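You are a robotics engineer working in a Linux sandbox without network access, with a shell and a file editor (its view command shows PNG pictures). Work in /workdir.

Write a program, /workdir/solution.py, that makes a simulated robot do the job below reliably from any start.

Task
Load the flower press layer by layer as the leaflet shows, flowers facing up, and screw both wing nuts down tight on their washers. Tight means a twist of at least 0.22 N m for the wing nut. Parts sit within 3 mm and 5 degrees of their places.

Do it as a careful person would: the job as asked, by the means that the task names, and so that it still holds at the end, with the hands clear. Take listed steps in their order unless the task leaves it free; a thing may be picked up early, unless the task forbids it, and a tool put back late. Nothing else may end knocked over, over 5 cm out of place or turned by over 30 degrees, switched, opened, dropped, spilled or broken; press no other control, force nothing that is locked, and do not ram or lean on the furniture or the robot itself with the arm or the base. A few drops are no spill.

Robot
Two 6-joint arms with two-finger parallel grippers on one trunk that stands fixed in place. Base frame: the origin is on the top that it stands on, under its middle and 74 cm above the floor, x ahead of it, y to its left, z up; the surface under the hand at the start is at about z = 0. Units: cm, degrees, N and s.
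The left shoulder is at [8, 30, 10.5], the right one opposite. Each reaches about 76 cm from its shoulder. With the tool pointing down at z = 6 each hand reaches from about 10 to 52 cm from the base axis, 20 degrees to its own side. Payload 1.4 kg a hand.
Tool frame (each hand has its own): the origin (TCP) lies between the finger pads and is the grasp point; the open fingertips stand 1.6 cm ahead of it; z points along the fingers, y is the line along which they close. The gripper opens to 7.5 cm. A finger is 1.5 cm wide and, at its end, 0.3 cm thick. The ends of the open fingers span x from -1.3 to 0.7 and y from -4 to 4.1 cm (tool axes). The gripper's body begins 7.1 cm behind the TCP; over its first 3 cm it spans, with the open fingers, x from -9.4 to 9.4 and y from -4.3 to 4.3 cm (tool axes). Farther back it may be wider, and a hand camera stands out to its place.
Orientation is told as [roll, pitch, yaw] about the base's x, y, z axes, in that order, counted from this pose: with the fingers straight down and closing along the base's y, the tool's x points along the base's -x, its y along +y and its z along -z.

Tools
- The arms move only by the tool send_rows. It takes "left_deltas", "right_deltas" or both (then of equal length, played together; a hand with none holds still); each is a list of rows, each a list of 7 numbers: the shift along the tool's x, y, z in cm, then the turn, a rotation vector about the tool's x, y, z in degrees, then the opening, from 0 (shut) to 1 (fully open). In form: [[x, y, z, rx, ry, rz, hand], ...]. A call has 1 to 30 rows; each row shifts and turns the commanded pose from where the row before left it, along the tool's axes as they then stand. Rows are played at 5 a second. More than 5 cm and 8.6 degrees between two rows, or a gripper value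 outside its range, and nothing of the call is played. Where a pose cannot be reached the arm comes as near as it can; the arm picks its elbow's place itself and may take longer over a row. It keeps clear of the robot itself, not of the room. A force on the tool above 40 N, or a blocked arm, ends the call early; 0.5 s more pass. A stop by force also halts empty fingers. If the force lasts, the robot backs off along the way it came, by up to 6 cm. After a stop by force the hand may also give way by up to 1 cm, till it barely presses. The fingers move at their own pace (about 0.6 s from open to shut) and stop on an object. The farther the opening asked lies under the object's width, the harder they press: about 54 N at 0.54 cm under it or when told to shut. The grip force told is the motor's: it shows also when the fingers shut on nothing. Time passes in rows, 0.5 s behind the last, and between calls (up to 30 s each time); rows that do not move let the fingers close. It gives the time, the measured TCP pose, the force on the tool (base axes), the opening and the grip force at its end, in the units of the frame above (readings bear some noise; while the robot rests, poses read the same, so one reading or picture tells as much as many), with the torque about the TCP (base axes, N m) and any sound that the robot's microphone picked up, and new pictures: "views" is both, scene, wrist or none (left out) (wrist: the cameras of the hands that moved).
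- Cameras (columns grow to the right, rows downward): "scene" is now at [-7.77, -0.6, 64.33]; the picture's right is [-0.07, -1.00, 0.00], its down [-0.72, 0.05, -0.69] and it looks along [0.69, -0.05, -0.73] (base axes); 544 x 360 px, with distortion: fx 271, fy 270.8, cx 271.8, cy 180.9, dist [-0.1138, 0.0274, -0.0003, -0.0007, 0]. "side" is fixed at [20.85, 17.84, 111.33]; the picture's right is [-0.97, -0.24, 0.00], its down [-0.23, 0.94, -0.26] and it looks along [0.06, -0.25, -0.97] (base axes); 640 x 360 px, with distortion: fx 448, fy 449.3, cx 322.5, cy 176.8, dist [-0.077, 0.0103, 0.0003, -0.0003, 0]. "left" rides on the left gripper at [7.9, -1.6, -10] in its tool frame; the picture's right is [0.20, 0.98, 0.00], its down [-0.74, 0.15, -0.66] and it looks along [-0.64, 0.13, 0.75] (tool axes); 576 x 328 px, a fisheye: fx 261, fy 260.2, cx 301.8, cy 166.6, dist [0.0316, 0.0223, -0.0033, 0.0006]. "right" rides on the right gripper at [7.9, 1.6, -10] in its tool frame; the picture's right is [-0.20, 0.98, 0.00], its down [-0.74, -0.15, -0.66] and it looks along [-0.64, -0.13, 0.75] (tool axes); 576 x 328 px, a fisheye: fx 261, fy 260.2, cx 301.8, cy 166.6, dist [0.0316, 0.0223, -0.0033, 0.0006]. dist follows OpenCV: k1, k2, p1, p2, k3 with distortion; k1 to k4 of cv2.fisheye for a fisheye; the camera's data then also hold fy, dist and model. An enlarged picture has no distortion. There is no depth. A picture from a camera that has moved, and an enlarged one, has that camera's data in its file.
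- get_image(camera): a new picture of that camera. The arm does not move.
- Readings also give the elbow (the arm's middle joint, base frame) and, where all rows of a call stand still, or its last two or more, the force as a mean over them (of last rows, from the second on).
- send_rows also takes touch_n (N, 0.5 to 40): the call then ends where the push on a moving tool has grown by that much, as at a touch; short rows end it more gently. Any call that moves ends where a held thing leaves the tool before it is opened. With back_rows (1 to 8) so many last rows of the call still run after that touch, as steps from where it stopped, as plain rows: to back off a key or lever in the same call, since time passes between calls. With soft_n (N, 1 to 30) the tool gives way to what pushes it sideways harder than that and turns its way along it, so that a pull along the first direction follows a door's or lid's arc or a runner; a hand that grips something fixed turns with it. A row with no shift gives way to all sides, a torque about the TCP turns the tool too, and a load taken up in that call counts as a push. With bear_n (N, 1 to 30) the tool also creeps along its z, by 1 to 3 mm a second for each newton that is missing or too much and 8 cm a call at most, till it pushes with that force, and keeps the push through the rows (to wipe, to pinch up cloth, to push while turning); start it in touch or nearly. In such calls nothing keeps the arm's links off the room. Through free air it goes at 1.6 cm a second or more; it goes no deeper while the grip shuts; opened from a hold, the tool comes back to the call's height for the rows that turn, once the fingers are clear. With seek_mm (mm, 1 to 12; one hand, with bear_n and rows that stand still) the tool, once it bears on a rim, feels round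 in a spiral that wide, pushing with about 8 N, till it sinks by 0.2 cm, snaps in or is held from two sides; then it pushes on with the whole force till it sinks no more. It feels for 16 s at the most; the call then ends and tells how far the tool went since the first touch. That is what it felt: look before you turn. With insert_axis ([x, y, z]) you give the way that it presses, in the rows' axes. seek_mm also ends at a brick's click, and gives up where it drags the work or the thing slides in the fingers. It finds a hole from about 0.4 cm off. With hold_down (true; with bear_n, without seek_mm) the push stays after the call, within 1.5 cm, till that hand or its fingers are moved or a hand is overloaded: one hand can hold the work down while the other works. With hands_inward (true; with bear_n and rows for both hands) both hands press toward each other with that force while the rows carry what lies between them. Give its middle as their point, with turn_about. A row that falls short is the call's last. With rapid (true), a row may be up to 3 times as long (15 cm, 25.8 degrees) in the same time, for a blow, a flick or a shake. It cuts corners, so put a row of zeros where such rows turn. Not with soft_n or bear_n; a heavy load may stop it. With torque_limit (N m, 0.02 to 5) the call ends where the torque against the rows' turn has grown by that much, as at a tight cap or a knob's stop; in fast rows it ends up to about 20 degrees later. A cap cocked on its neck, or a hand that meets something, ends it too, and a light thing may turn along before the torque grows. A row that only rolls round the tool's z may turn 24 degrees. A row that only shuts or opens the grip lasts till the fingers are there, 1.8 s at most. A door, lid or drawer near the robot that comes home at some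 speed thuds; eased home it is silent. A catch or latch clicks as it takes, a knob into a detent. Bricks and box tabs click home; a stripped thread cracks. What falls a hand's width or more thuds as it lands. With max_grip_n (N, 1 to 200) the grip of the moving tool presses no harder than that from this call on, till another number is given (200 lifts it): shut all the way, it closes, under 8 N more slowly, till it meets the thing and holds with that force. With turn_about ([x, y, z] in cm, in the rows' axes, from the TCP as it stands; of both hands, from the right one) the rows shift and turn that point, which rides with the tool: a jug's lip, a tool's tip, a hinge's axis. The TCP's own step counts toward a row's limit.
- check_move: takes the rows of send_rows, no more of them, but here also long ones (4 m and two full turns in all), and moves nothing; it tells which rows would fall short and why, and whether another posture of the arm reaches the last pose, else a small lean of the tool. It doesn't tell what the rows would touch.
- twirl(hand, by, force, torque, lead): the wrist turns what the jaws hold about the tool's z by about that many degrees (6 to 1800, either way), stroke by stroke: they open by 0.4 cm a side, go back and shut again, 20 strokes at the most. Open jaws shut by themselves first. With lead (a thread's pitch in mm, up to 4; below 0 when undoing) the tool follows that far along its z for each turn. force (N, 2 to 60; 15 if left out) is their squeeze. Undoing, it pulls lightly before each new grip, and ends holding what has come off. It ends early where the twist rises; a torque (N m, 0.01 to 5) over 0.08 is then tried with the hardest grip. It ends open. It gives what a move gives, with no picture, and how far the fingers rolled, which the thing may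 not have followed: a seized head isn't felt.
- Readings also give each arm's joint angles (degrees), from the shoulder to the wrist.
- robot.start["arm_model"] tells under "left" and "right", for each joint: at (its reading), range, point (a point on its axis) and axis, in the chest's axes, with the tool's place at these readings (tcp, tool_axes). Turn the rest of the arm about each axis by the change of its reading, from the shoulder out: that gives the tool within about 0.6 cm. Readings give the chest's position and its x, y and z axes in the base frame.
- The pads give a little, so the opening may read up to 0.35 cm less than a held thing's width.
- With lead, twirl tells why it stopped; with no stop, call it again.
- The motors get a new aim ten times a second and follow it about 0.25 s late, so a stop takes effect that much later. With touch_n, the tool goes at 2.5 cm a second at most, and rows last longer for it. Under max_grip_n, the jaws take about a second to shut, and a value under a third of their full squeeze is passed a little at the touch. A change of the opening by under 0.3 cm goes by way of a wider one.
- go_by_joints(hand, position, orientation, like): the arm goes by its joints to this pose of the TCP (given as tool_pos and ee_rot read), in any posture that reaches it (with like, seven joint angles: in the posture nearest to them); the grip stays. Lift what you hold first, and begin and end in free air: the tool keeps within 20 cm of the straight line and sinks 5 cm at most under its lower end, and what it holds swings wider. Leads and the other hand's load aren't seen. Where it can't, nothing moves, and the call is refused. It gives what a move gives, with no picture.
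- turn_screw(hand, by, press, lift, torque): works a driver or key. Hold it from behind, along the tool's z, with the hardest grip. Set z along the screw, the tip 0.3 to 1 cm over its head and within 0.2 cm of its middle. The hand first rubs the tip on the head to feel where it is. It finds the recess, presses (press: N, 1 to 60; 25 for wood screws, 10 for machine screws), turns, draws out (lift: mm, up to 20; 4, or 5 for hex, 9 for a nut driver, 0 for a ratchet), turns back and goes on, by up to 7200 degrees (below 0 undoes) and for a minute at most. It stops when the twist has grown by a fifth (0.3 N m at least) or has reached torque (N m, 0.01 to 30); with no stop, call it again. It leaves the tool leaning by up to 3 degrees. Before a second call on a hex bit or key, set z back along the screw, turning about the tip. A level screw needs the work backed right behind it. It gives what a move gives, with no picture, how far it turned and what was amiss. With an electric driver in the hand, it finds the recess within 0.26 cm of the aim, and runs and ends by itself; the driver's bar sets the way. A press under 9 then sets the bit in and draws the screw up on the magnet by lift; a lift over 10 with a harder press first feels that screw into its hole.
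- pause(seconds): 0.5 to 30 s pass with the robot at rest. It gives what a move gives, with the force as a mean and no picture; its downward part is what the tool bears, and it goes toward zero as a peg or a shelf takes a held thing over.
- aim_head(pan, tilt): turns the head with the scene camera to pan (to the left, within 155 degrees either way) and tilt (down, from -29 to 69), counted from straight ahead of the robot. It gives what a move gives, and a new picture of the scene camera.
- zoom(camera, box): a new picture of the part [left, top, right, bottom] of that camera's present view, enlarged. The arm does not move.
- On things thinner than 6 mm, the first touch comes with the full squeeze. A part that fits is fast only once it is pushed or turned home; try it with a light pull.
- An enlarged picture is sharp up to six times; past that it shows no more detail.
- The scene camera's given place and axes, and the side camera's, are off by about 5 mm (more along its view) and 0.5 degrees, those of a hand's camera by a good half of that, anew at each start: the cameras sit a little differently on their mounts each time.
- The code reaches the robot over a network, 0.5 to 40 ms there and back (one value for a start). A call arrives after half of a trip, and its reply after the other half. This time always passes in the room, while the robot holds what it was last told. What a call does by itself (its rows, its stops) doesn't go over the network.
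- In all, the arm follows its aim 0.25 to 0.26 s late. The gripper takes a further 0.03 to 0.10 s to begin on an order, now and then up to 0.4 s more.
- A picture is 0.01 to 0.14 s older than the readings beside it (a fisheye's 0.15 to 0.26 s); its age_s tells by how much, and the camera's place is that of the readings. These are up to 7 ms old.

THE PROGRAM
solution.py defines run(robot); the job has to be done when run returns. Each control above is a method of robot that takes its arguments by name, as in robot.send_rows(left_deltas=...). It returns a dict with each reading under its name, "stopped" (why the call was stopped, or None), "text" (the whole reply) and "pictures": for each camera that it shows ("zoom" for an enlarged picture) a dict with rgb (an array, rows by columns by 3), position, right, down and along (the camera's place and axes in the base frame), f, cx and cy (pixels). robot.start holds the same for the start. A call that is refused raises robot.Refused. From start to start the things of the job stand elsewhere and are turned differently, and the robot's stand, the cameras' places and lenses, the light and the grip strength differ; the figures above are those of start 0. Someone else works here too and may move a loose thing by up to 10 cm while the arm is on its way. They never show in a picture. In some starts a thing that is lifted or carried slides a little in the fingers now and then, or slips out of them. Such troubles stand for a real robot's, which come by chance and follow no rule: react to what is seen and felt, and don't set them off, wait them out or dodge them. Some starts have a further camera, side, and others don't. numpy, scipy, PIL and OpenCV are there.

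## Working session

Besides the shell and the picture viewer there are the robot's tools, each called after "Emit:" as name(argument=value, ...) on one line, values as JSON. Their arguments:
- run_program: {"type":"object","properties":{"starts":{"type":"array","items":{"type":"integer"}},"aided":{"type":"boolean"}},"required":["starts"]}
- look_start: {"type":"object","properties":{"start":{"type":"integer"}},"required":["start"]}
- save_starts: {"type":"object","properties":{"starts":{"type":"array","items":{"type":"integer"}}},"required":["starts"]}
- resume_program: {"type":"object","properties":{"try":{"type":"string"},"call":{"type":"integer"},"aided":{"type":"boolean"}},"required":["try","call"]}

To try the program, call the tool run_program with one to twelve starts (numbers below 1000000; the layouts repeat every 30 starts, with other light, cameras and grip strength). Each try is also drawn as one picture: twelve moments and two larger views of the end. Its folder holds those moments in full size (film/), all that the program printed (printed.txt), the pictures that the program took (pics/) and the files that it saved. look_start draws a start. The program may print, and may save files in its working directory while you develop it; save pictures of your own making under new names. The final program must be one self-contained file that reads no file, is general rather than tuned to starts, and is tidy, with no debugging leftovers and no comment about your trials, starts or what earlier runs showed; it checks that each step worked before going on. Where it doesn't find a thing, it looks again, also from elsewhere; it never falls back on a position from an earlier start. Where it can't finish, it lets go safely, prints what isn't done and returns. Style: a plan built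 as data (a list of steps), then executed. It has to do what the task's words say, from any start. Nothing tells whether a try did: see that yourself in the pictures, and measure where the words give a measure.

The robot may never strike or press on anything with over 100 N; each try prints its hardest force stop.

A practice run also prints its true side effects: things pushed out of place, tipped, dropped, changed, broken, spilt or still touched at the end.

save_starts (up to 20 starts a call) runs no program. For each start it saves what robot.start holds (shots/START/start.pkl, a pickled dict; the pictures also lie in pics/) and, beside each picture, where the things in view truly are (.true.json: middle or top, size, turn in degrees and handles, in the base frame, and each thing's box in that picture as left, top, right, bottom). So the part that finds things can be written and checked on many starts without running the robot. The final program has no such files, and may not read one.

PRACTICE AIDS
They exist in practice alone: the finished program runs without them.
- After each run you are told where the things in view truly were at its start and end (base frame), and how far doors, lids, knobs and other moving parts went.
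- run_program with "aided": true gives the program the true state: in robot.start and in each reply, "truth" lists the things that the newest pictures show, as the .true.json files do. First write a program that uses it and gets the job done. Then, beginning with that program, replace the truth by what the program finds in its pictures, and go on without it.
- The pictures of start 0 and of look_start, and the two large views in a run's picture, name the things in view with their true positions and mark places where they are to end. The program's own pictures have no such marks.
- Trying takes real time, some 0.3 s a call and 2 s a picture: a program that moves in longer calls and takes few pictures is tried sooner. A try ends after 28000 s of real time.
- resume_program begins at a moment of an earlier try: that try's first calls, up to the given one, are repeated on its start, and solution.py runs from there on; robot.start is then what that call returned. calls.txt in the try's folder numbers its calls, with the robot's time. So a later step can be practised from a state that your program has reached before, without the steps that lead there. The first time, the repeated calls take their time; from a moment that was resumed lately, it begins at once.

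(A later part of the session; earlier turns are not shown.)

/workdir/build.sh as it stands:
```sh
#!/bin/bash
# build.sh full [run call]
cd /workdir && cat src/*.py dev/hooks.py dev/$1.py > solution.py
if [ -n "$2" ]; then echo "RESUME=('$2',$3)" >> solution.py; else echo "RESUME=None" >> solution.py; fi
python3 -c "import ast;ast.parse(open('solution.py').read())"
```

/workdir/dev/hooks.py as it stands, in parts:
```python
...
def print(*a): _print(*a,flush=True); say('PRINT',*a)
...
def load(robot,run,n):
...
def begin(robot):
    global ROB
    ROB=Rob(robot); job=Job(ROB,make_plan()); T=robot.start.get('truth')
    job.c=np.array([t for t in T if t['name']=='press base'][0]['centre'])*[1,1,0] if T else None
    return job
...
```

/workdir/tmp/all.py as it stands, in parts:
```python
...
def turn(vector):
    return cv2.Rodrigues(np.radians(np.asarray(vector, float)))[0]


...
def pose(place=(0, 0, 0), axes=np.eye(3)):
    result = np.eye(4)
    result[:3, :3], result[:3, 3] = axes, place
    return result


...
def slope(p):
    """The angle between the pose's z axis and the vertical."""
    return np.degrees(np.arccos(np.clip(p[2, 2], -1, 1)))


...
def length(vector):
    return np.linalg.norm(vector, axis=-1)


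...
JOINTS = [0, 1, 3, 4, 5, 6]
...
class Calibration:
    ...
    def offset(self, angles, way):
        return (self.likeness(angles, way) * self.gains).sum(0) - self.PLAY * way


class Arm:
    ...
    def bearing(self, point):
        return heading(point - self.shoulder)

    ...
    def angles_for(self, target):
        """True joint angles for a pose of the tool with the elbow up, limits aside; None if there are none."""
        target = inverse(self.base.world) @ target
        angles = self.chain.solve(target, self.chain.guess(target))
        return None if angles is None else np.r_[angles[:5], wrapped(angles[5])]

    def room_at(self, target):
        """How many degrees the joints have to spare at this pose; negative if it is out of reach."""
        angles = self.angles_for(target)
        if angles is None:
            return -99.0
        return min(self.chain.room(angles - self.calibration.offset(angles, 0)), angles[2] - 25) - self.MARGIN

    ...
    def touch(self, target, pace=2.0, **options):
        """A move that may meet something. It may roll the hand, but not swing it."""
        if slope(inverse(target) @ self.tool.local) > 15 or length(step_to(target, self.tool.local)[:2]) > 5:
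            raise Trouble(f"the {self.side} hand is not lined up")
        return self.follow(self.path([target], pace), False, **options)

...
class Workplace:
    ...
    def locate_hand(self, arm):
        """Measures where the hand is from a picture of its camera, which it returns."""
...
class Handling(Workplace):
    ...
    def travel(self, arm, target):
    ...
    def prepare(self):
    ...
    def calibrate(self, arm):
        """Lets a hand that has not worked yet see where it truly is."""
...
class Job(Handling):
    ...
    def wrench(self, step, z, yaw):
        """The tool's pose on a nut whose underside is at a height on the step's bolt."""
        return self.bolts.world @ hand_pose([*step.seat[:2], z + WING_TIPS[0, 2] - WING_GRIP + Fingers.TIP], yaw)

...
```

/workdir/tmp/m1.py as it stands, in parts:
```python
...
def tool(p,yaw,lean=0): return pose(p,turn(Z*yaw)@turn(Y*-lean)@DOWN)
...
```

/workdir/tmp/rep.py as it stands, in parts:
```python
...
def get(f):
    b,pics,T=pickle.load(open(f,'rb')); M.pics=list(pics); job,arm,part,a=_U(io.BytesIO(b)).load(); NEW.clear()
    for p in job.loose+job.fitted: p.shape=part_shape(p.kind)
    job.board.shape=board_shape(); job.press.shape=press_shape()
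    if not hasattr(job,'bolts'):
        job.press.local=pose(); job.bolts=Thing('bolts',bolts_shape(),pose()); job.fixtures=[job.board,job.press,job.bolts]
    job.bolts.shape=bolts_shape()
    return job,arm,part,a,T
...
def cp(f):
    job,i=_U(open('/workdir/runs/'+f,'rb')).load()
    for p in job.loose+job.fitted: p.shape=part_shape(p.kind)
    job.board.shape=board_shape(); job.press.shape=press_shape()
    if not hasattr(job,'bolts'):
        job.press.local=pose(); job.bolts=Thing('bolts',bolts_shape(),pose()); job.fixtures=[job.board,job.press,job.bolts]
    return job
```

```bash
cd /workdir && cat dev/hooks.py dev/full.py; cat sh2.sh show.sh; cat tmp/rep.py; cat tmp/ed.py; ls tmp | head -100; ls -d */ 
```

```text
# ======== development only
import pickle,time,os,sys,traceback
np.set_printoptions(precision=2,suppress=True,linewidth=220)
class Rob:
    def __init__(s,r,n=0): s.r,s.n,s.start,s.Refused,s.truth=r,n,r.start,r.Refused,None
    def __getattr__(s,name):
        f=getattr(s.r,name)
        def call(**k):
            if time.time()-T0>4500 and not s.__dict__.get('cap'): s.cap=1; raise RuntimeError('dev time cap')
            s.n+=1; o=f(**k)
            if o.get('truth'): s.truth=o['truth']
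            if name in('get_image','zoom'): PICS.append(o['pictures'])
            if o.get('stopped'): say('STOPPED',name,o['stopped'])
            for l in o['text'].split('\n'):
                if name!='check_move' and ('out of reach' in l or 'sound' in l or 'heard' in l): say('TEXT',l[:200])
            return o
        return call
ROB=None; PICS=[]; NEW=[]; T0=time.time()
_print=print; LOG=open('log.txt','w')
def say(*a): _print(f'[{ROB.n}]',*[round(float(x),2) if isinstance(x,(float,np.floating)) else x for x in a],flush=True,file=LOG)
def print(*a): _print(*a,flush=True); say('PRINT',*a)
_vi=View.__init__
def _init(s,*a): _vi(s,*a); NEW.append(s)
View.__init__=_init
def _overlay(v,things):
    im=v.image.astype(np.uint8).copy(); cs,_=cv2.findContours(v.mask,cv2.RETR_LIST,cv2.CHAIN_APPROX_SIMPLE); cv2.drawContours(im,cs,-1,(0,255,255),1)
    for t in traces_of([v],things,things):
        t.snap(2); good=(np.abs(t.misses())<1.2)&(t.trust>0)
        for u,g in zip(t.at,good): cv2.circle(im,(int(u[0]*16),int(u[1]*16)),9,(0,200,0) if g else (255,0,0),-1,cv2.LINE_AA,4)
    return im
def dump(w,tag):
    ims=[_overlay(v,w.things) for v in NEW[-4:]]; NEW.clear()
    if ims:
        h=max(i.shape[0] for i in ims); cv2.imwrite(f'o{ROB.n:04d}_{tag}.jpg',np.hstack([np.pad(i,((0,h-i.shape[0]),(0,0),(0,0))) for i in ims])[...,::-1])
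NM={'press card':'card','yellow flower sheet':'yellow sheet','blue flower sheet':'blue sheet','white blotter':'blotter','press plate':'plate','press washer':'washer','wing nut':'nut'}
def terr(w,p):
    if not ROB.truth or getattr(w,'c',None) is None: return ''
    e=[p.middle+w.c-t['centre'] for t in ROB.truth if NM.get(t['name'])==p.kind]
    return min(e,key=length) if e else ''
def wrap(cls,name,after):
    f=getattr(cls,name)
    def g(s,*a,**k):
        pre=a[0].tool.local if a and isinstance(a[0],Arm) else None
        r=f(s,*a,**k); after(s,r,pre,*a); return r
    setattr(cls,name,g)
Q=[]
for _n in ('overall','pin_down','match_nut'):
    def _mk(f,n):
        def g(*a,**k): r=f(*a,**k); Q.append(n[0]+str(np.round(r,2))); return r
        return g
    globals()[_n]=_mk(globals()[_n],_n)
def qs(): s=' '.join(Q); Q.clear(); return s
def _look(s,r,pre,arm,part,*a):
    say('look',arm.side[0],part.kind,r,qs(),'tool',step_to(arm.tool.local,pre),'part',part.place,'tilt',slope(part.world),'bolt',np.array(s.off_bolts(part)) if a and a[0] else '','err',terr(s,part),'press',step_to(s.bolts.local,pose())[[0,1,5]] if a and a[0] else ''); dump(s,part.kind[:4])
wrap(Workplace,'look_at',_look)
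wrap(Workplace,'find_parts',lambda s,r,pre,*a:(say('found',qs(),*[f'{p.kind[:4]}{p.place}{slope(p.world):.0f}' for p in s.loose]),dump(s,'find')))
wrap(Handling,'calibrate',lambda s,r,pre,arm:Q and (say('calib',qs(),arm.calibration.errors[-1]),dump(s,'cal')))
wrap(Arm,'grip',lambda s,r,pre,*a:say('grip',a,s.gap,s.reply[s.side+'_gripper_force']))
def _d(a,tool): return f"{a.side[0]} {tool[:3,3]} lean {180-slope(tool):.0f} j{a.angles_for(tool).round()}"
wrap(Handling,'best_grasp',lambda s,r,pre,part,o,so: (so is None or apart(so.tool,r.tool)>0.6) and say('grasp',_d(r.arm,r.tool),'w',r.width,'gap',r.gap,'askew',askew(part,r.tool),'t',round(time.time()-T0)))
wrap(Job,'plan_rest',lambda s,r,pre,arm,nut,t: say('rest',r[:3,3],slope(r),_d(arm,r@inverse(nut.local))))
_MG=Arm.may_go
wrap(Arm,'may_go',lambda s,r,pre,t,m: r or say('barred',_d(s,t[-1])))
class _P(pickle.Pickler):
    def persistent_id(s,o):
        if isinstance(o,Rob): return 'rob'
        if isinstance(o,type) and globals().get(o.__name__) is o and o.__module__==Frame.__module__: return o.__name__
class _U(pickle.Unpickler):
    def persistent_load(s,i): return ROB if i=='rob' else globals()[i]
def save(job,i):
    for a in job.arms: a.first_view.maps={}; a.reply={k:v for k,v in a.reply.items() if k!='pictures'}
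    job.head_whole.maps={}
    _P(open(f'cp{ROB.n}.pkl','wb')).dump((job,i)); say('CHECKPOINT',i,'t',time.time()-T0)
def load(robot,run,n):
    global ROB
    ROB=Rob(robot,n); job,i=_U(open(f'/workdir/runs/{run}/cp{n}.pkl','rb')).load()
    for p in job.loose+job.fitted: p.shape=part_shape(p.kind)
    for a in job.arms: a.lost_hold=False
    job.board.shape=board_shape(); job.press.shape=press_shape()
    if not hasattr(job,'bolts'):
        job.press.local=pose(); job.bolts=Thing('bolts',bolts_shape(),pose()); job.fixtures=[job.board,job.press,job.bolts]
    return job,i
def begin(robot):
    global ROB
    ROB=Rob(robot); job=Job(ROB,make_plan()); T=robot.start.get('truth')
    job.c=np.array([t for t in T if t['name']=='press base'][0]['centre'])*[1,1,0] if T else None
    return job
import io
class _L(_P):
    def persistent_id(s,o):
        if isinstance(o,np.ndarray) and o.size>100000: return 'big'
        return _P.persistent_id(s,o)
_la=Workplace.look_at
def _rec(s,arm,part,*a):
    f=io.BytesIO(); _L(f).dump((s,arm,part,a)); PICS.clear(); r=_la(s,arm,part,*a)
    if ROB.truth and getattr(s,'c',None) is not None:
        pics=[{k:{**v,'rgb':cv2.imencode('.jpg',v['rgb'],[cv2.IMWRITE_JPEG_QUALITY,97])[1]} for k,v in p.items()} for p in PICS]
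        pickle.dump((f.getvalue(),pics,ROB.truth),open(f'look{ROB.n:04d}.pkl','wb'))
    return r
Workplace.look_at=_rec
_att=Job.attempt
def _attempt(s,step):
    save(s,len(s.remaining)); say('STEP',step.action,step.kind,'clock',s.arms[0].reply.get('clock'),s.arms[1].reply.get('clock')); _att(s,step)
Job.attempt=_attempt
_mv=Arm.touch
def _move(s,*a,**k):
    r=_mv(s,*a,**k)
    say('  mv',s.side[0],s.tool.place,round(heading(s.tool.local[:3,1])-90),'F',np.array(r[s.side+'_ft_force']),'T',r[s.side+'_torque'][2],'gap',s.gap)
    return r
Arm.touch=_move
def run(robot):
    if RESUME:
        job,_=load(robot,*RESUME); Job.prepare=lambda s:None
    else: job=begin(robot)
    try:
        job.execute(); print('DONE',ROB.n,round(time.time()-T0))
    except (Trouble, robot.Refused) as trouble:
        print(f"Stopped: {trouble}. Not done:", len(job.remaining))
    except Exception: print(traceback.format_exc())
    finally:
        job.stand_clear()
#!/bin/bash
# usage: sh2.sh run from to
/workdir/show.sh $1 260 | grep -v -e CHECK -e calib -e found | sed -E 's/o\[([.0-9]+) [0-9. ]+\]/o\1/g; s/ press.*//; s/out of reach, approached as far as the arm can//; s/np.float64//g; s/([0-9]\.[0-9]{2})[0-9]+/\1/g; s/ \]/]/g' | awk -v a=${2:-0} -v b=${3:-99999} '{k=substr($1,2)+0} k>=a && k<=b' | awk '/barred/{n++; next} {if(n) print "   (barred x" n ")"; n=0; print}'
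#!/bin/bash
d=$(ls -d /workdir/runs/$1 /workdir/runs/$1* 2>/dev/null | sort | head -1); f=$d/log.txt; [ -f $f ] || f=$d/printed.txt; sed -E 's/ +/ /g; s/look //; s/True //; s/\[ /[/g; s/\b0\././g' $f | cut -c1-${2:-190}
exec(open('/workdir/tmp/lib.py').read())
import io
NM={'press card':'card','yellow flower sheet':'yellow sheet','blue flower sheet':'blue sheet','white blotter':'blotter','press plate':'plate','press washer':'washer','wing nut':'nut'}
class Mock:
    def nxt(s,**k):
        p=s.pics.pop(0); return {'pictures':{k:{**v,'rgb':cv2.imdecode(v['rgb'],1)} for k,v in p.items()}}
    get_image=zoom=nxt
M=Mock()
class _U(pickle.Unpickler):
    def persistent_load(s,i): return M if i=='rob' else None if i=='big' else globals()[i]
NEW=[]; _vi=View.__init__
def _init(s,*a): _vi(s,*a); NEW.append(s)
View.__init__=_init
def get(f):
    b,pics,T=pickle.load(open(f,'rb')); M.pics=list(pics); job,arm,part,a=_U(io.BytesIO(b)).load(); NEW.clear()
    for p in job.loose+job.fitted: p.shape=part_shape(p.kind)
    job.board.shape=board_shape(); job.press.shape=press_shape()
    if not hasattr(job,'bolts'):
        job.press.local=pose(); job.bolts=Thing('bolts',bolts_shape(),pose()); job.fixtures=[job.board,job.press,job.bolts]
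    job.bolts.shape=bolts_shape()
    return job,arm,part,a,T
def terr(job,p,T): return min([p.middle+job.c-t['centre'] for t in T if NM.get(t['name'])==p.kind] or [np.full(3,9.)],key=length)
Q=[]
for _n in ('overall','pin_down','match_nut'):
    def _mk(f,n):
        def g(*a,**k): r=f(*a,**k); Q.append(n[0]+str(np.round(r if n!='overall' else r[0],2))); return r
        return g
    globals()[_n]=_mk(globals()[_n],_n)
def qs(): s=' '.join(Q); Q.clear(); return s
def cp(f):
    job,i=_U(open('/workdir/runs/'+f,'rb')).load()
    for p in job.loose+job.fitted: p.shape=part_shape(p.kind)
    job.board.shape=board_shape(); job.press.shape=press_shape()
    if not hasattr(job,'bolts'):
        job.press.local=pose(); job.bolts=Thing('bolts',bolts_shape(),pose()); job.fixtures=[job.board,job.press,job.bolts]
    return job
def sub(f,a,b,n=1):
    f='/workdir/'+f; s=open(f).read(); assert s.count(a)>=1,(f,a); open(f,'w').write(s.replace(a,b) if n==0 else s.replace(a,b,n))
def cut(f,start,end,new):
    f='/workdir/'+f; s=open(f).read(); a=s.index(start); b=s.index(end,a) if end else len(s); open(f,'w').write(s[:a]+new+s[b:])
a.png
a.txt
all.py
b.png
b.txt
b_shapes_old.py
c1.py
c2.py
camfit.pkl
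e.py
e1.py
e2.py
e3.py
e4.py
e5.py
e6.py
e7.py
ed.py
f0.py
f1.py
f2.py
g1.py
g2.py
g3.py
g4.py
g5.py
g6.py
g7.py
g8.py
g9.py
h1.py
h2.py
j1.py
j2.py
j3.py
k1.py
l.py
leaf.py
left.png
lib.py
m.jpg
m0.png
m1.png
m1.py
m2.png
m3.png
mont.py
n1.py
n19.pkl
n2.py
n3.py
n4.py
n5.py
new.pkl
nuts.pkl
old.pkl
p1.py
p2.py
pnp.pkl
pnp2.pkl
q1.py
q2.py
q3.py
r1.py
r2.py
r3.py
r4.py
r5.py
r6.py
rep.py
right.png
s1.py
s2.py
s3.py
s4.py
sum.py
sum2.py
top.log
v.jpg
w1.py
w2.py
w3.py
dev/
pics/
runs/
shots/
src/
src_bak1/
src_bak2/
src_bak3/
src_bak4/
src_bak5/
start0/
tmp/
```

```bash
cd /workdir && cp -r src src_bak6 && ./sh2.sh 035_start45 | grep -n -e STEP -e PRINT | tail -30 | cut -c1-150; cat tmp/lib.py | head -40; python3 - <<'E'
import pickle,numpy as np
s=pickle.load(open('shots/0/start.pkl','rb'))
for side in ('left','right'):
    m=s['arm_model'][side]
    print(side,m['range'],m['at'],m['point'],m['axis'],m['tcp'])
E
```

```text
1:[10] STEP lay card clock 6.5 9.4
14:[37] STEP lay yellow sheet clock 69.0 9.4
31:[78] STEP lay blotter clock 74.9 144.2
45:[104] STEP lay card clock 192.0 150.0
58:[128] STEP lay blue sheet clock 197.9 237.8
71:[154] STEP lay blotter clock 285.4 243.6
84:[178] STEP lay plate clock 327.4 243.6
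97:[204] STEP lay washer clock 333.4 375.2
112:[245] STEP lay washer clock 428.1 380.8
131:[307] STEP screw_on nut clock 512.0 380.8
185:[425] STEP screw_on nut clock 806.1 380.8
208:[487] PRINT screw_on nut: the right arm did not get through
210:[490] PRINT screw_on nut: the right arm did not get through
213:[506] PRINT screw_on nut: the right arm did not get through
215:[509] PRINT screw_on nut: the right arm did not get through
218:[525] PRINT screw_on nut: the right arm did not get through
220:[528] PRINT screw_on nut: the right arm did not get through
222:[540] PRINT screw_on nut: the right arm did not get through
224:[552] PRINT screw_on nut: the right arm did not get through
226:[564] PRINT screw_on nut: the right arm did not get through
227:[564] PRINT Stopped: gave up after 9 tries. Not done: 3
import pickle,json,glob,time,sys
for f in sorted(glob.glob('/workdir/src/*.py')): exec(compile(open(f).read(),f,'exec'))
np.set_printoptions(precision=2,suppress=True,linewidth=200)
def rpy(r,p,y): return turn(Z*y)@turn(Y*p)@turn(X*r)@DOWN
def overlay(view,things,others=(),sc=2,gamma=1,mask=True):
    im=cv2.resize((255*(view.image/255)**gamma).astype(np.uint8),None,fx=sc,fy=sc,interpolation=cv2.INTER_CUBIC)
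    if mask:
        cs,_=cv2.findContours(cv2.resize(view.mask,None,fx=sc,fy=sc,interpolation=cv2.INTER_NEAREST),cv2.RETR_LIST,cv2.CHAIN_APPROX_SIMPLE); cv2.drawContours(im,cs,-1,(0,255,255),1)
    for t in traces_of([view],things,others):
        t.snap(2); good=(np.abs(t.misses())<1)&(t.trust>0)
        for u,g in zip((t.at+.5)*sc-.5,good): cv2.circle(im,(int(u[0]*16),int(u[1]*16)),14,(0,200,0) if g else (255,0,0),-1,cv2.LINE_AA,4)
    return im
def sheet(ims,cols,out='/workdir/tmp/a.png'):
    h=max(i.shape[0] for i in ims); w=max(i.shape[1] for i in ims); M=np.zeros(((len(ims)+cols-1)//cols*h,cols*w,3),np.uint8)
    for k,i in enumerate(ims): M[k//cols*h:k//cols*h+i.shape[0],k%cols*w:k%cols*w+i.shape[1]]=i
    cv2.imwrite(out,M[...,::-1])
left [[-148.0, 173.0], [-88.0, 118.0], [0.0, 0.0], [2.0, 175.0], [-88.0, 88.0], [2.0, 178.0], [-118.0, 118.0]] [0.57, 25.04, 0.0, 76.52, 78.84, 89.1, 0.88] [[6.0, 30.0, -4.09], [8.0, 29.98, 0.0], [8.0, 29.98, 0.0], [19.17, 29.87, 23.92], [44.38, 29.61, 24.89], [48.28, 29.58, 17.47], [44.3, 29.56, 13.96]] [[0.0, 0.0, -1.0], [0.01, 1.0, 0.0], [0.0, 0.0, 0.0], [0.01, 1.0, 0.0], [0.01, 1.0, 0.0], [0.9999, -0.01, -0.0069], [0.0071, 0.0156, 0.9999]] [39.81, 29.33, 0.9]
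right [[-148.0, 173.0], [-88.0, 118.0], [0.0, 0.0], [2.0, 175.0], [-88.0, 88.0], [2.0, 178.0], [-118.0, 118.0]] [0.52, 25.79, 0.0, 73.65, 81.52, 89.25, 1.07] [[6.0, -30.0, -4.09], [8.0, -29.98, 0.0], [8.0, -29.98, 0.0], [19.49, -29.87, 23.77], [44.64, -29.65, 25.67], [48.46, -29.61, 18.2], [44.45, -29.6, 14.74]] [[0.0, 0.0, 1.0], [-0.0091, 1.0, 0.0], [0.0, 0.0, 0.0], [-0.0091, 1.0, 0.0], [-0.0091, 1.0, 0.0], [-0.9998, -0.0091, 0.0168], [-0.017, 0.0129, -0.9998]] [39.83, -29.39, 1.72]
```

```bash
cd /workdir && python3 - <<'E'
import json,glob
for i in range(30):
    fs=glob.glob(f'shots/{i}/pics/*scene*.true.json')
    if not fs: continue
    T=json.load(open(fs[0])); T=T if isinstance(T,list) else T.get('things',T)
    for t in T:
        if t['name']=='press base': print(i,t['centre'],t.get('turn',t.get('yaw')),end=' | ')
E
```

```text
0 [37.5, -13.0, 5.1] -90.0 | 1 [37.5, -3.0, 5.1] -90.0 | 2 [37.5, -8.0, 5.1] -90.0 | 3 [37.5, -3.0, 5.1] -90.0 | 4 [37.5, -3.0, 5.1] -90.0 | 5 [37.5, -3.0, 5.1] -90.0 | 6 [37.5, -3.0, 5.1] -90.0 | 7 [37.5, -3.0, 5.1] -90.0 | 8 [37.5, -3.0, 5.1] -90.0 | 9 [37.5, -3.0, 5.1] -90.0 | 10 [37.5, -3.0, 5.1] -90.0 | 11 [37.5, -3.0, 5.1] -90.0 | 12 [37.5, -3.0, 5.1] -90.0 | 13 [37.5, -3.0, 5.1] -90.0 | 14 [37.5, -3.0, 5.1] -90.0 | 15 [37.5, 7.0, 5.1] -90.0 | 16 [37.5, -3.0, 5.1] -90.0 | 17 [37.5, -3.0, 5.1] -90.0 | 18 [37.5, -3.0, 5.1] -90.0 | 19 [37.5, -13.0, 5.1] -90.0 | 20 [37.5, -3.0, 5.1] -90.0 | 21 [37.5, -3.0, 5.1] -90.0 | 22 [37.5, -3.0, 5.1] -90.0 | 23 [37.5, -3.0, 5.1] -90.0 | 24 [37.5, -3.0, 5.1] -90.0 | 25 [32.5, -8.0, 5.1] -90.0 | 26 [37.5, -3.0, 5.1] -90.0 | 27 [37.5, -3.0, 5.1] -90.0 | 28 [37.5, -3.0, 5.1] -90.0 | 29 [37.5, -3.0, 5.1] -90.0 | 
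```

```bash
cd /workdir && ./sh2.sh 035_start45 425 510 | cut -c1-200; grep -n -A3 -E '^ *(48[0-9]|490)\b' runs/035_start45/calls.txt | head -20 | cut -c1-200
```

```text
[425] l nut o.89 m0.69 o.75 tool [.1 -.13 -. .05 .05 -.12] part [.09 7.32 7.58] tilt 1.03 bolt [.13 -.92] err [-. . -.04]
[425] STEP screw_on nut clock 806.1 380.8
[429] grasp r [-24.26 -4.54 2.25] lean 0 j[82. 24. 99. 57. 90. -42.] w 3.94 gap 5.74 askew .23 t 1197
[433] r nut o.41 o.81 m0.91 tool [.43 -1.61 -.2 -.13 -.68 -.15] part [-24.32 .74 .01] tilt .83 bolt err [-.1 -.06 -.01]
[434] grasp r [-24.3 .74 2.26] lean 0 j[83. 34. 83. 63. 90. -44.] w 3.94 gap 5.74 askew .83 t 1207
[438] r nut o.46 o.8 m0.85 tool [-.08 -.49 -.34 -.18 -.28 -.13] part [-24.29 .78 .] tilt .05 bolt err [-.09 -.02 -.02]
[442] r nut o.95 m0.86 tool [.01 -.04 -.02 .07 .15 .1] part [-24.29 .7 .] tilt .03 bolt err [-.09 -.1 -.02]
[443] mv r [-24.22 .77 2.35] -233 F [-.2 .4 1.7] T -.02 gap 5.76
[444] grip (0, 30) 3.88 25.9
[449] r nut o.81 m0.92 o.75 tool [.29 .06 -.11 .42 .2 -.2] part [.3 -7.26 10.11] tilt 1.92 bolt [.24 1.61] err [.08 -.09 -.01]
[454] r nut o.79 m0.88 o.77 tool [.01 -.02 .04 -.05 -.09 -.09] part [.07 -7.31 8.97] tilt .26 bolt [.05 .47] err [.07 -.11 -.05]
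[455] mv r [.01 -7.27 10.53] -227 F [4.2 3.7 3.1] T -.02 gap 3.88
[458] r nut o.8 m0.88 o.76 tool [.06 -.02 -.05 .22 .26 .06] part [.08 -7.39 8.26] tilt .46 bolt [.09 -.24] err [.08 -.1 -.06]
[459] STOPPED send_rows stopped in row 7 (right hand): the torque grew by the amount asked; the commanded pose is now the measured one
[459] mv r [.22 -7.09 10.69] -255 F [1. 3.5 5.4] T -.06 gap 3.84
[460] grip ((5.43),) 5.44 .2
[466] r nut o.81 m0.83 o.73 tool [.16 .07 .16 .23 -.26 -.14] part [.08 -7.4 8.35] tilt .06 bolt [.11 -.15] err [-.02 -.2 .13]
[474] r nut o.77 m0.84 o.77 tool [.01 -.13 .09 -.17 -.01 -.11] part [.08 -7.38 8.33] tilt .33 bolt [.09 -.17] err [-.01 -.19 .11]
[478] r nut o.76 m0.84 o.75 tool [.02 .01 -.01 -.03 .04 .03] part [.09 -7.38 8.35] tilt .2 bolt [.1 -.15] err [-. -.18 .12]
[479] grip (0, 200) 3.84 53.2
[480] STOPPED send_rows stopped in row 14 (right hand): the torque grew by the amount asked; the commanded pose is now the measured one
[480] mv r [1.53 -7.71 10.56] 24 F [-1.2 .5 -.4] T -.02 gap 3.84
[481] grip (5.6,) 5.6 .0
[485] r nut o.6 o.88 m0.72 o.78 tool [.32 .61 .03 .58 -.35 -.14] part [.03 -7.33 8.2] tilt .47 bolt [.02 -.3] err [.04 -.03 -.03]
[487] PRINT screw_on nut: the right arm did not get through
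[488] TEXT right hand : row 1 (row 1: joint 4 at its end (1 is at the shoulder); short by 1.0 cm and 3.0 degrees)
[490] PRINT screw_on nut: the right arm did not get through
[501] r nut o.84 m0.76 o.74 tool [-.12 -.23 -.21 -.07 .36 -.06] part [.02 -7.41 8.37] tilt .44 bolt [.09 -.13] err [.03 -.1 .15]
[505] r nut o.71 o.71 m0.77 o.75 tool [-.23 -.16 -.08 -. -.17 -.09] part [.02 -7.33 8.23] tilt .44 bolt [.01 -.27] err [.03 -.03 .01]
[506] PRINT screw_on nut: the right arm did not get through
[507] TEXT right hand : row 1 (row 1: joint 4 at its end (1 is at the shoulder); short by .8 cm and 2.0 degrees)
[509] PRINT screw_on nut: the right arm did not get through
480:480 888.2 s send_rows
481:481 889.6 s send_rows
482:482 892.0 s send_rows
483:483 892.0 s get_image
484:484 892.9 s zoom
485:485 893.0 s zoom
486:486 894.2 s go_by_joints
487:487 896.4 s send_rows
488:488 897.2 s send_rows
489:489 898.0 s go_by_joints
490:490 899.5 s send_rows
491-491 901.1 s send_rows
492-492 901.9 s go_by_joints
493-493 903.4 s send_rows
```

```bash
cd /workdir && cat > tmp/b1.py <<'E'
exec(open('/workdir/tmp/rep.py').read())
job=cp('035_start45/cp425.pkl')
step=job.remaining[0]; print(step)
for arm in job.arms:
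    print(arm.side,'shoulder',arm.shoulder,length((arm.shoulder-step.seat)[:2]),'off',arm.calibration.offset(arm.angles,0))
    b=arm.bearing(step.seat)
    for z in (7.8,8.5,10.3,11):
        p=job.wrench(step,z,b)
        for lean in (0,3,6):
            ax=np.cross(Z,turn(Z*b)[:,0])
            q=pose(p[:3,3],turn(-ax*lean)@p[:3,:3])
            print(z,p[2,3].round(1),lean,[ (round(arm.room_at(pose(q[:3,3],q[:3,:3]@turn(Z*d))),1)) for d in (-110,-90,0,90,110)],arm.angles_for(q))
E
python3 tmp/b1.py
```

```text
Step(action='screw_on', kind='nut', seat=(0, -7.3, 7.629999999999998))
left shoulder [-31.69  23.1    6.4 ] 43.91422103706191 off [ 0.84 -0.21  0.03 -0.74  2.14  0.39]
7.8 10.0 0 [np.float64(3.9), np.float64(0.9), -99.0, np.float64(0.6), np.float64(3.6)] None
7.8 10.0 3 [np.float64(9.0), np.float64(6.4), np.float64(-6.5), np.float64(6.2), np.float64(8.9)] [43.59 53.   32.52 91.49 90.    0.01]
7.8 10.0 6 [np.float64(11.7), np.float64(11.6), np.float64(1.4), np.float64(11.5), np.float64(10.7)] [43.59 46.74 43.68 83.59 90.    0.01]
8.5 10.8 0 [np.float64(2.2), np.float64(-0.9), -99.0, np.float64(-1.2), np.float64(1.9)] None
8.5 10.8 3 [np.float64(7.4), np.float64(4.7), np.float64(-9.8), np.float64(4.4), np.float64(7.2)] [43.59 54.85 27.31 94.84 90.    0.01]
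8.5 10.8 6 [np.float64(11.7), np.float64(10.0), np.float64(-0.9), np.float64(9.8), np.float64(10.7)] [43.59 47.53 40.6  85.87 90.    0.01]
10.3 12.6 0 [np.float64(-2.5), np.float64(-6.1), -99.0, np.float64(-6.4), np.float64(-2.8)] None
10.3 12.6 3 [np.float64(3.0), np.float64(-0.0), -99.0, np.float64(-0.3), np.float64(2.8)] None
10.3 12.6 6 [np.float64(8.2), np.float64(5.5), np.float64(-8.2), np.float64(5.3), np.float64(8.1)] [43.59 51.06 29.77 93.17 90.    0.01]
11 13.3 0 [np.float64(-4.4), np.float64(-8.4), -99.0, np.float64(-8.7), np.float64(-4.8)] None
11 13.3 3 [np.float64(1.2), np.float64(-2.0), -99.0, np.float64(-2.3), np.float64(1.0)] None
11 13.3 6 [np.float64(6.5), np.float64(3.7), np.float64(-12.7), np.float64(3.5), np.float64(6.4)] [43.59 54.12 22.16 97.73 90.    0.01]
right shoulder [-31.99 -36.9    6.4 ] 43.579596730814515 off [-1.25  4.22 -4.53  4.84  1.14 -0.52]
7.8 10.0 0 [np.float64(11.0), np.float64(8.4), -99.0, np.float64(7.6), np.float64(10.0)] None
7.8 10.0 3 [np.float64(12.1), np.float64(13.7), np.float64(2.1), np.float64(13.0), np.float64(10.1)] [43.07 50.83 36.57 89.6  90.    0.06]
7.8 10.0 6 [np.float64(12.2), np.float64(18.8), np.float64(9.4), np.float64(18.2), np.float64(10.1)] [43.07 45.23 46.36 82.41 90.    0.06]
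8.5 10.8 0 [np.float64(9.3), np.float64(6.5), -99.0, np.float64(5.8), np.float64(8.6)] None
8.5 10.8 3 [np.float64(12.1), np.float64(12.0), np.float64(-0.7), np.float64(11.3), np.float64(10.1)] [43.07 52.13 32.48 92.39 90.    0.06]
8.5 10.8 6 [np.float64(12.2), np.float64(17.2), np.float64(7.3), np.float64(16.5), np.float64(10.1)] [43.07 45.9  43.54 84.56 90.    0.06]
10.3 12.6 0 [np.float64(4.7), np.float64(1.5), -99.0, np.float64(0.8), np.float64(4.0)] None
10.3 12.6 3 [np.float64(10.1), np.float64(7.4), -99.0, np.float64(6.7), np.float64(9.4)] None
10.3 12.6 6 [np.float64(12.2), np.float64(12.8), np.float64(0.6), np.float64(12.1), np.float64(10.2)] [43.07 48.67 34.24 91.09 90.    0.06]
11 13.3 0 [np.float64(2.8), np.float64(-0.7), -99.0, np.float64(-1.4), np.float64(2.1)] None
11 13.3 3 [np.float64(8.3), np.float64(5.5), -99.0, np.float64(4.8), np.float64(7.6)] None
11 13.3 6 [np.float64(12.2), np.float64(11.0), np.float64(-2.8), np.float64(10.4), np.float64(10.2)] [43.07 50.56 28.99 94.44 90.    0.06]
```

```bash
cd /workdir && ls dev; cat dev/nuts.py; cat > tmp/b2.py <<'E'
exec(open('/workdir/tmp/rep.py').read())
for f in sorted(glob.glob('/workdir/runs/035_start45/look04*.pkl'))[-12:]+sorted(glob.glob('/workdir/runs/035_start45/look05*.pkl'))[:3]:
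    job,arm,part,a,T=get(f)
    r=np.array(arm.reply[arm.side+'_joint angles'])[JOINTS]
    print(f[-8:-4],arm.side[0],r,'model-read',arm.angles-r,'aim-ang',arm.aim-arm.angles,'way',arm.way.astype(int),'slip',arm.slip)
print(arm.lag)
E
python3 tmp/b2.py
```

```text
core0.py
e1.py
e10.py
e11.py
e12.py
e13.py
e15.py
e2.py
e3.py
e4.py
e5.py
e6.py
e7.py
e8.py
e9.py
full.py
hooks.py
nuts.py
probe.py
vis0.py
wrap(Handling,'plan_push',lambda s,r,pre,p: say('push',p.middle,slope(p.world),_d(r[0],r[1]),r[2][:3,3]))
FORCE=[0]
_bg=Handling.best_grasp
def _bg2(s,part,*a):
    if FORCE[0] and slope(part.world)>20: FORCE[0]-=1; raise Cramped('forced')
    return _bg(s,part,*a)
Handling.best_grasp=_bg2
def demo(self,step):
    arm,nut=self.turner(step),self.choose(step)
    self.fetch_nut(nut,arm); self.travel(arm,shifted(arm.tool.local,3*Z)); self.look_in_hand(arm,nut); print('FETCHED',ROB.n)
    rest=pose([7,step.seat[1],BOARD_TOP],turn(Z*heading(self.placing(arm,step,nut.local,5)[:3,:3]@nut.local[:3,0])))
    self.travel(arm,shifted(rest,3*Z)@inverse(nut.local)); arm.touch(rest@inverse(nut.local),pace=.4); self.let_go(arm,nut); arm.move(shifted(arm.tool.local,4*Z))
    self.loose.remove(nut); self.wanted.remove('nut'); self.fitted.append(nut)
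Job.demo=demo
def run(robot):
    job=begin(robot); job.remaining=[s._replace(action='demo') for s in job.remaining if s.action=='screw_on'][::-1]
    FORCE[0]=int(round(robot.start['pictures']['scene']['position'][0]*100))%2; print('force',FORCE)
    try:
        job.execute(); print('DONE',ROB.n,round(time.time()-T0))
    except (Trouble, robot.Refused) as trouble:
        print(f"Stopped: {trouble}. Not done:", len(job.remaining))
    except Exception: print(traceback.format_exc())
    finally:
        job.stand_clear()
0406 l [18.2 18.8 88.2 73.8 87.4 83.6] model-read [ 0.01  0.03 -0.01 -0.02 -0.03 -0.03] aim-ang [-0.28 -1.16  0.46 -0.53 -0.21  0.6 ] way [-1 -1  1 -1 -1  1] slip [ 0.  0. -0.  0.  0.  0.]
0425 l [18.8 21.8 79.1 80.6 87.7 69.9] model-read [ 0.04  0.03 -0.02  0.07  0.    0.08] aim-ang [ 0.13  1.06 -1.71  0.91  0.63 -1.35] way [ 1  1 -1  1  1 -1] slip [ 0.  0. -0.  0.  0.  0.]
0433 r [ 84.   17.6  98.4  59.   88.8 -40.7] model-read [ 0.02 -0.03  0.05 -0.   -0.07 -0.03] aim-ang [-0.56  1.54 -0.13 -0.03 -0.71 -0.45] way [-1  1  1 -1 -1 -1] slip [-0. -0. -0.  0. -0. -0.]
0438 r [ 85.5  31.6  78.3  65.5  88.3 -42.9] model-read [ 0.02  0.05 -0.08  0.04  0.02 -0.04] aim-ang [-0.38  1.36  0.4  -0.4  -0.63 -0.23] way [-1  1  1 -1 -1 -1] slip [-0.   -0.    0.06 -0.06  0.   -0.  ]
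0442 r [ 85.4  33.7  80.   61.3  88.1 -42.4] model-read [-0.04  0.09 -0.03  0.04 -0.01  0.02] aim-ang [-0.41  1.19  0.7  -0.56 -0.67 -0.42] way [-1  1  1 -1 -1 -1] slip [ 0.01 -0.04  0.33 -0.28  0.02  0.02]
0449 r [ 50.2  36.4  55.1  83.3  88.5 -83.3] model-read [ 0.03  0.06 -0.16  0.09 -0.01 -0.01] aim-ang [-0.48 -1.58  0.42 -0.35 -0.66  0.72] way [-1 -1  1 -1 -1  1] slip [-0. -0.  0. -0. -0. -0.]
0454 r [ 50.4  37.6  55.8  83.1  88.5 -83.5] model-read [ 0.04  0.01 -0.05  0.05 -0.02 -0.06] aim-ang [-0.28 -1.29 -0.22  0.04 -0.19  1.  ] way [-1 -1  1 -1 -1  1] slip [-0.18  0.16 -0.23  0.12 -0.2  -0.2 ]
0458 r [ 50.8  37.2  58.1  81.2  88.7 -83.4] model-read [ 0.04 -0.07  0.06  0.04 -0.01  0.03] aim-ang [ 0.56 -1.27  0.66 -0.89  0.83  0.93] way [ 1 -1  1 -1  1  1] slip [-0.13  0.09 -0.14  0.08 -0.1  -0.08]
0466 r [ 50.1  39.7  48.   84.6  88.9 -62.2] model-read [-0.01  0.   -0.02  0.01 -0.06 -0.08] aim-ang [ 0.54  1.4  -1.29  2.09  0.93  0.76] way [ 1  1 -1  1  1  1] slip [-0.  0. -0.  0. -0. -0.]
0474 r [ 49.3  42.5  49.4  84.1  88.6 -55.8] model-read [ 0.06 -0.02  0.06 -0.01 -0.01 -0.02] aim-ang [-0.3   1.21  0.62 -0.46 -0.74  0.5 ] way [-1  1  1 -1 -1  1] slip [-0.08  0.02 -0.11  0.03 -0.01  0.04]
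0478 r [ 49.5  42.6  49.1  84.   88.7 -56.1] model-read [ 0.02 -0.07  0.13 -0.03 -0.05 -0.04] aim-ang [-0.37  1.25  0.85 -0.68 -0.89  0.73] way [-1  1  1 -1 -1  1] slip [-0.15 -0.04 -0.04  0.09 -0.05 -0.01]
0485 r [42.  45.8 36.6 82.8 91.1 17. ] model-read [-0.    0.07 -0.24  0.12 -0.03 -0.08] aim-ang [0. 0. 0. 0. 0. 0.] way [-1 -1 -1  1 -1  1] slip [-0.  0. -0.  0. -0. -0.]
0501 r [ 45.3  35.9  54.5  75.8  85.8 -15.4] model-read [ 0.06  0.14 -0.2   0.09 -0.08  0.03] aim-ang [ 0.4   1.14 -1.06  0.63 -0.87 -0.75] way [ 1  1 -1  1 -1 -1] slip [ 0. -0.  0. -0.  0.  0.]
0505 r [42.3 42.1 43.5 83.5 88.6 21.8] model-read [-0.06  0.09 -0.16  0.05 -0.01  0.02] aim-ang [-0.49  0.79 -0.22  1.71  0.96  0.68] way [-1  1 -1  1  1  1] slip [-0.01  0.01 -0.02  0.02 -0.01 -0.  ]
0520 r [ 45.3  36.4  53.1  76.7  85.6 -15.9] model-read [-0.03  0.   -0.05  0.02 -0.02  0.05] aim-ang [ 0.45  1.62 -1.62  0.78 -0.71 -0.6 ] way [ 1  1 -1  1 -1 -1] slip [ 0. -0.  0. -0.  0.  0.]
[[-0.45 -1.22 -1.14 -0.24 -0.78 -0.58]
 [ 0.45  1.3   0.75  0.78  0.9   0.66]]
```

```bash
cd /workdir && cat > dev/e16.py <<'E'
def run(robot):
    job=begin(robot); job.find_parts=lambda *a:None; job.prepare()
    step=[s for s in job.remaining if s.action=='screw_on'][1]
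    arm=job.arms[1]; job.calibrate(arm); b=arm.bearing(step.seat)
    print('off',arm.calibration.offset(arm.angles,0))
    def show(t): print(t,'aim',arm.aim,'d',arm.aim-arm.angles,'way',arm.way.astype(int),'F',arm.reply['right_ft_force'],'T',arm.reply['right_torque'][2],arm.in_step,'tool',arm.tool.place,round(180-slope(arm.tool.local),1))
    job.travel(arm,job.wrench(step,11,b+90)); job.locate_hand(arm); show('there')
    for z in (8.5,11):
      for yaw in (90,60,30,0,-30,-60,-90,-20,20,60):
        try:
            job.travel(arm,job.wrench(step,z,b+yaw)); p=arm.tool.local; show(f'{z} {yaw}')
        except Trouble as t: show(f'{z} {yaw} {t}')
    job.travel(arm,job.wrench(step,8.5,b+90))
    for k in range(2):
        arm.touch(job.wrench(step,8.5,b-90),pace=1.5,torque_limit=0.15); show('stroke')
        job.travel(arm,job.wrench(step,8.5,b+90)); show('back')
E
./build.sh e16
```

```text
(no output)
```

Emit:
run_program(starts=[45], aided=true)

```text
start 45: the program ran to its end; ended at 143 s after 48 calls; force stops 0; side effects: none; picture: runs/036_start45/film.png
truly, at the start (base frame, cm): press card middle [30.7, 32.5, 2.8], turned -90.0 degrees; yellow flower sheet middle [38.9, -18.5, 2.8], turned -90.0 degrees; white blotter middle [38.9, 32.5, 2.8], turned -90.0 degrees; press card middle [22.5, -18.5, 2.8], turned -90.0 degrees; blue flower sheet middle [22.5, 32.5, 2.8], turned -90.0 degrees; white blotter middle [47.1, 32.5, 2.8], turned -90.0 degrees; press plate middle [30.7, -18.5, 3.2], turned -90.0 degrees; press washer middle [26.5, 10.0, 2.9], turned -90.0 degrees; press washer middle [26.5, 4.0, 2.9], turned -90.0 degrees; wing nut middle [15.1, 16.1, 1.1], turned 123.0 degrees; wing nut middle [13.3, 2.5, 1.1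], turned -146.0 degrees; flower press leaflet middle [62.8, 36.6, 13.3], turned -90.0 degrees; press base middle [37.5, 7.0, 5.1], turned -90.0 degrees; drawing board middle [34.5, 7.0, 1.5], turned -90.0 degrees; washing basket middle [62.7, -39.0, 3.0], turned -90.0 degrees; blue painting shirt middle [63.3, -40.1, 3.8], its own corners (two of the hem, then the upper outer ends) [[61.0, -43.1, 0.5], [62.0, -37.3, 0.5], [60.1, -30.6, 0.5], [67.6, -45.1, 0.5]], the middle of its top edge [63.7, -36.6, 6.4], 17% lying open
truly, at the end (base frame, cm): press card middle [30.7, 32.5, 2.8], turned -90.0 degrees; yellow flower sheet middle [38.9, -18.5, 2.8], turned -90.0 degrees; white blotter middle [38.9, 32.5, 2.8], turned -90.0 degrees; press card middle [22.5, -18.5, 2.8], turned -90.0 degrees; blue flower sheet middle [22.5, 32.5, 2.8], turned -90.0 degrees; white blotter middle [47.1, 32.5, 2.8], turned -90.0 degrees; press plate middle [30.7, -18.5, 3.2], turned -90.0 degrees; press washer middle [26.5, 10.0, 2.9], turned -90.0 degrees; press washer middle [26.5, 4.0, 2.9], turned -90.0 degrees; wing nut middle [15.1, 16.1, 1.1], turned 123.0 degrees; wing nut middle [13.3, 2.5, 1.1], turned -146.0 degrees; press base middle [37.5, 7.0, 5.1], turned -90.0 degrees; drawing board middle [34.5, 7.0, 1.5], turned -90.0 degrees; yellow painting shirt middle [62.1, -8.9, 3.8], its own corners (two of the hem, then the upper outer ends) [[64.4, -5.9, 0.5], [63.4, -11.7, 0.5], [65.3, -18.4, 0.5], [57.8, -3.9, 0.5]], the middle of its top edge [61.7, -12.4, 6.4], 18% lying open; washing basket middle [62.7, -10.0, 3.0], turned -90.0 degrees; flower press leaflet middle [62.8, 36.6, 13.3], turned -90.0 degrees
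e tool [ 0.41 -6.97 10.62] 1.6
11 90 aim [ 51.06  34.58  53.71  87.03  89.99 -86.06] d [ 0.42 -1.99  0.93  1.66  0.68 -0.59] way [ 1 -1  1  1  1 -1] F [3.6, 1.8, 2.3] T 0.0 True tool [ 0.17 -7.16 12.95] 0.8
11 60 aim [ 49.09  40.12  46.5   87.03  88.17 -61.15] d [-0.49  0.83 -0.26  2.63 -0.72  0.4 ] way [-1  1 -1  1 -1  1] F [-3.3, -2.3, -2.0] T 0.03 True tool [ 0.44 -6.7  13.44] 5.1
11 30 aim [ 47.22  42.84  41.57  87.05  87.94 -34.88] d [-0.52  1.21 -0.84  3.01 -0.85  0.51] way [-1  1 -1  1 -1  1] F [-1.8, -1.4, -0.3] T 0.02 True tool [ 0.42 -6.84 13.35] 7.5
11 0 aim [43.79 41.77 39.96 87.05 87.98  1.47] d [-0.57 -1.73  0.35  3.38 -0.84  0.53] way [-1 -1  1  1 -1  1] F [1.6, 2.3, -0.2] T 0.04 True tool [ 0.49 -6.77 12.96] 8.8
11 -30 aim [40.35 40.03 42.99 87.05 89.84 37.84] d [-0.6  -1.86  0.51  3.11  0.79  0.49] way [-1 -1  1  1  1  1] F [1.4, 2.3, 0.3] T 0.03 True tool [ 0.47 -6.8  13.12] 7.3
11 -60 aim [38.52 37.19 48.28 87.02 87.98 64.15] d [-0.46 -1.51  0.03  2.65 -0.85  0.49] way [-1 -1  1  1 -1  1] F [2.2, 2.3, 0.7] T 0.04 True tool [ 0.34 -7.19 13.23] 4.3
11 -90 aim [37.94 34.25 53.49 87.05 87.91 87.82] d [-0.52 -1.8   0.63  2.2  -0.77  0.73] way [-1 -1  1  1 -1  1] F [3.5, 2.6, 1.4] T 0.04 True tool [ 0.3  -7.05 13.31] 1.8
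11 -20 the right arm did not get through aim [42.25 42.17 41.51 83.42 89.25 26.5 ] d [0. 0. 0. 0. 0. 0.] way [ 1  1 -1  1  1 -1] F [-3.6, -3.5, -2.6] T -0.05 False tool [ 0.59 -6.9  13.26] 8.5
11 20 aim [ 47.69  40.97  41.3   87.04  87.95 -25.45] d [ 0.58 -1.68  0.07  3.12 -0.74 -0.62] way [ 1 -1  1  1 -1 -1] F [0.9, 0.3, -0.5] T -0.03 True tool [ 0.49 -6.95 13.  ] 7.8
11 60 aim [ 50.51  37.26  48.02  87.    89.85 -62.5 ] d [ 0.42 -1.77  0.5   2.08  0.73 -0.85] way [ 1 -1  1  1  1 -1] F [3.9, 3.8, 1.1] T -0.02 True tool [ 0.14 -7.01 13.29] 4.1
stroke aim [38.05 34.29 59.35 79.99 88.1  85.79] d [-0.53 -1.72  0.61 -0.44 -0.69  0.63] way [-1 -1  1 -1 -1  1] F [3.9, 2.9, 1.7] T 0.04 True tool [ 0.05 -7.19 10.79] 0.3
back aim [ 51.03  34.24  59.4   79.93  88.04 -82.65] d [ 0.39 -1.46  0.24 -0.33 -0.75  0.29] way [ 1 -1  1 -1 -1  1] F [2.5, 2.3, 0.8] T 0.0 True tool [-0.03 -7.26 10.81] 0.3
stroke aim [38.05 34.41 59.23 80.14 87.98 85.64] d [-0.55 -1.54  0.33 -0.31 -0.71  0.55] way [-1 -1  1 -1 -1  1] F [2.8, 2.9, 1.2] T 0.03 True tool [-0.03 -7.2  10.77] 0.2
back aim [ 51.    34.36  59.28  80.07  88.04 -82.8 ] d [ 0.4  -1.49  0.32 -0.42 -0.61  0.26] way [ 1 -1  1 -1 -1  1] F [4.1, 3.4, 0.9] T -0.02 True tool [-0.05 -7.27 10.78] 0.2
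```

```bash
cd /workdir && head -14 runs/036_start45/printed.txt | sed -E 's/ +/ /g' | cut -c1-200
```

```text
off [-1.56 3.89 -4.09 4.86 1.1 -0.9 ]
there aim [ 51.09 36.96 52.35 86.16 89.8 -86.26] d [ 0.45 1.79 -2.09 1.27 0.89 -0.62] way [ 1 1 -1 1 1 -1] F [-2.5, -3.5, -1.8] T -0.04 True tool [-0.02 -7.42 13.8 ] 1.2
8.5 90 aim [ 51.09 36.97 61.25 78.76 87.68 -82.67] d [ 0.38 1.32 0.39 -0.31 -0.73 0.48] way [ 1 1 1 -1 -1 1] F [0.3, 0.5, 1.0] T 0.04 True tool [-0.03 -7.21 10.63] 0.1
8.5 60 aim [ 48.73 44.41 45.53 86.21 89.84 -54.61] d [-0.64 1.17 -1.33 1.91 0.7 0.45] way [-1 1 -1 1 1 1] F [-3.0, -2.1, -2.1] T -0.01 True tool [ 0.17 -6.89 10.56] 1.2
8.5 30 aim [ 46.77 46.71 40.67 86.93 89.84 -29.79] d [-0.47 0.7 -0.57 3.25 0.78 0.52] way [-1 1 -1 1 1 1] F [-4.4, -4.3, -3.4] T 0.0 True tool [ 0.72 -6.63 10.58] 4.7
8.5 0 the right arm did not get through aim [44.21 46.44 39.83 83.21 88.79 1. ] d [0. 0. 0. 0. 0. 0.] way [-1 1 1 1 -1 1] F [-0.5, -0.6, -0.3] T 0.04 False tool [ 0.71 -6.71 10.74] 6.2
8.5 -30 the right arm did not get through aim [41.61 45.18 41.47 83.43 88.72 32.19] d [0. 0. 0. 0. 0. 0.] way [ 1 1 -1 1 -1 -1] F [-1.4, -1.7, 0.3] T -0.03 False tool [ 0.85 -6.71 11.08] 5.5
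8.5 -60 aim [40.33 44.02 45.52 87.05 89.72 56.31] d [ 0.55 1.2 -1.37 3.34 0.77 -0.7 ] way [ 1 1 -1 1 1 -1] F [-2.1, -1.8, -1.5] T -0.02 True tool [ 0.59 -6.97 10.77] 2.2
8.5 -90 aim [38.02 34.98 59.29 80.2 89.83 84.31] d [-0.5 -1.8 0.66 -0.55 0.68 -0.46] way [-1 -1 1 -1 1 -1] F [3.7, 3.5, 1.3] T 0.0 True tool [ 0.01 -7.31 10.27] 0.7
8.5 -20 the right arm did not get through aim [42.47 45.54 41.1 83. 88.8 22.47] d [0. 0. 0. 0. 0. 0.] way [ 1 1 -1 1 -1 -1] F [-2.5, -2.7, -1.9] T -0.01 False tool [ 0.81 -6.77 10.91] 5.9
8.5 20 aim [ 45.93 47.09 39.52 87.05 89.73 -20.18] d [-0.51 1.43 -1.47 3.45 0.81 0.69] way [-1 1 -1 1 1 1] F [-4.3, -3.6, -2.1] T 0.03 True tool [ 0.5 -6.75 10.88] 5.3
8.5 60 aim [ 48.62 44.39 45.17 87.05 89.93 -54.56] d [-0.39 1.17 -1.35 2.79 0.88 0.63] way [-1 1 -1 1 1 1] F [-3.8, -4.3, -2.6] T 0.06 True tool [ 0.41 -6.97 10.62] 1.6
11 90 aim [ 51.06 34.58 53.71 87.03 89.99 -86.06] d [ 0.42 -1.99 0.93 1.66 0.68 -0.59] way [ 1 -1 1 1 1 -1] F [3.6, 1.8, 2.3] T 0.0 True tool [ 0.17 -7.16 12.95] 0.8
11 60 aim [ 49.09 40.12 46.5 87.03 88.17 -61.15] d [-0.49 0.83 -0.26 2.63 -0.72 0.4 ] way [-1 1 -1 1 -1 1] F [-3.3, -2.3, -2.0] T 0.03 True tool [ 0.44 -6.7 13.44] 5.1
```

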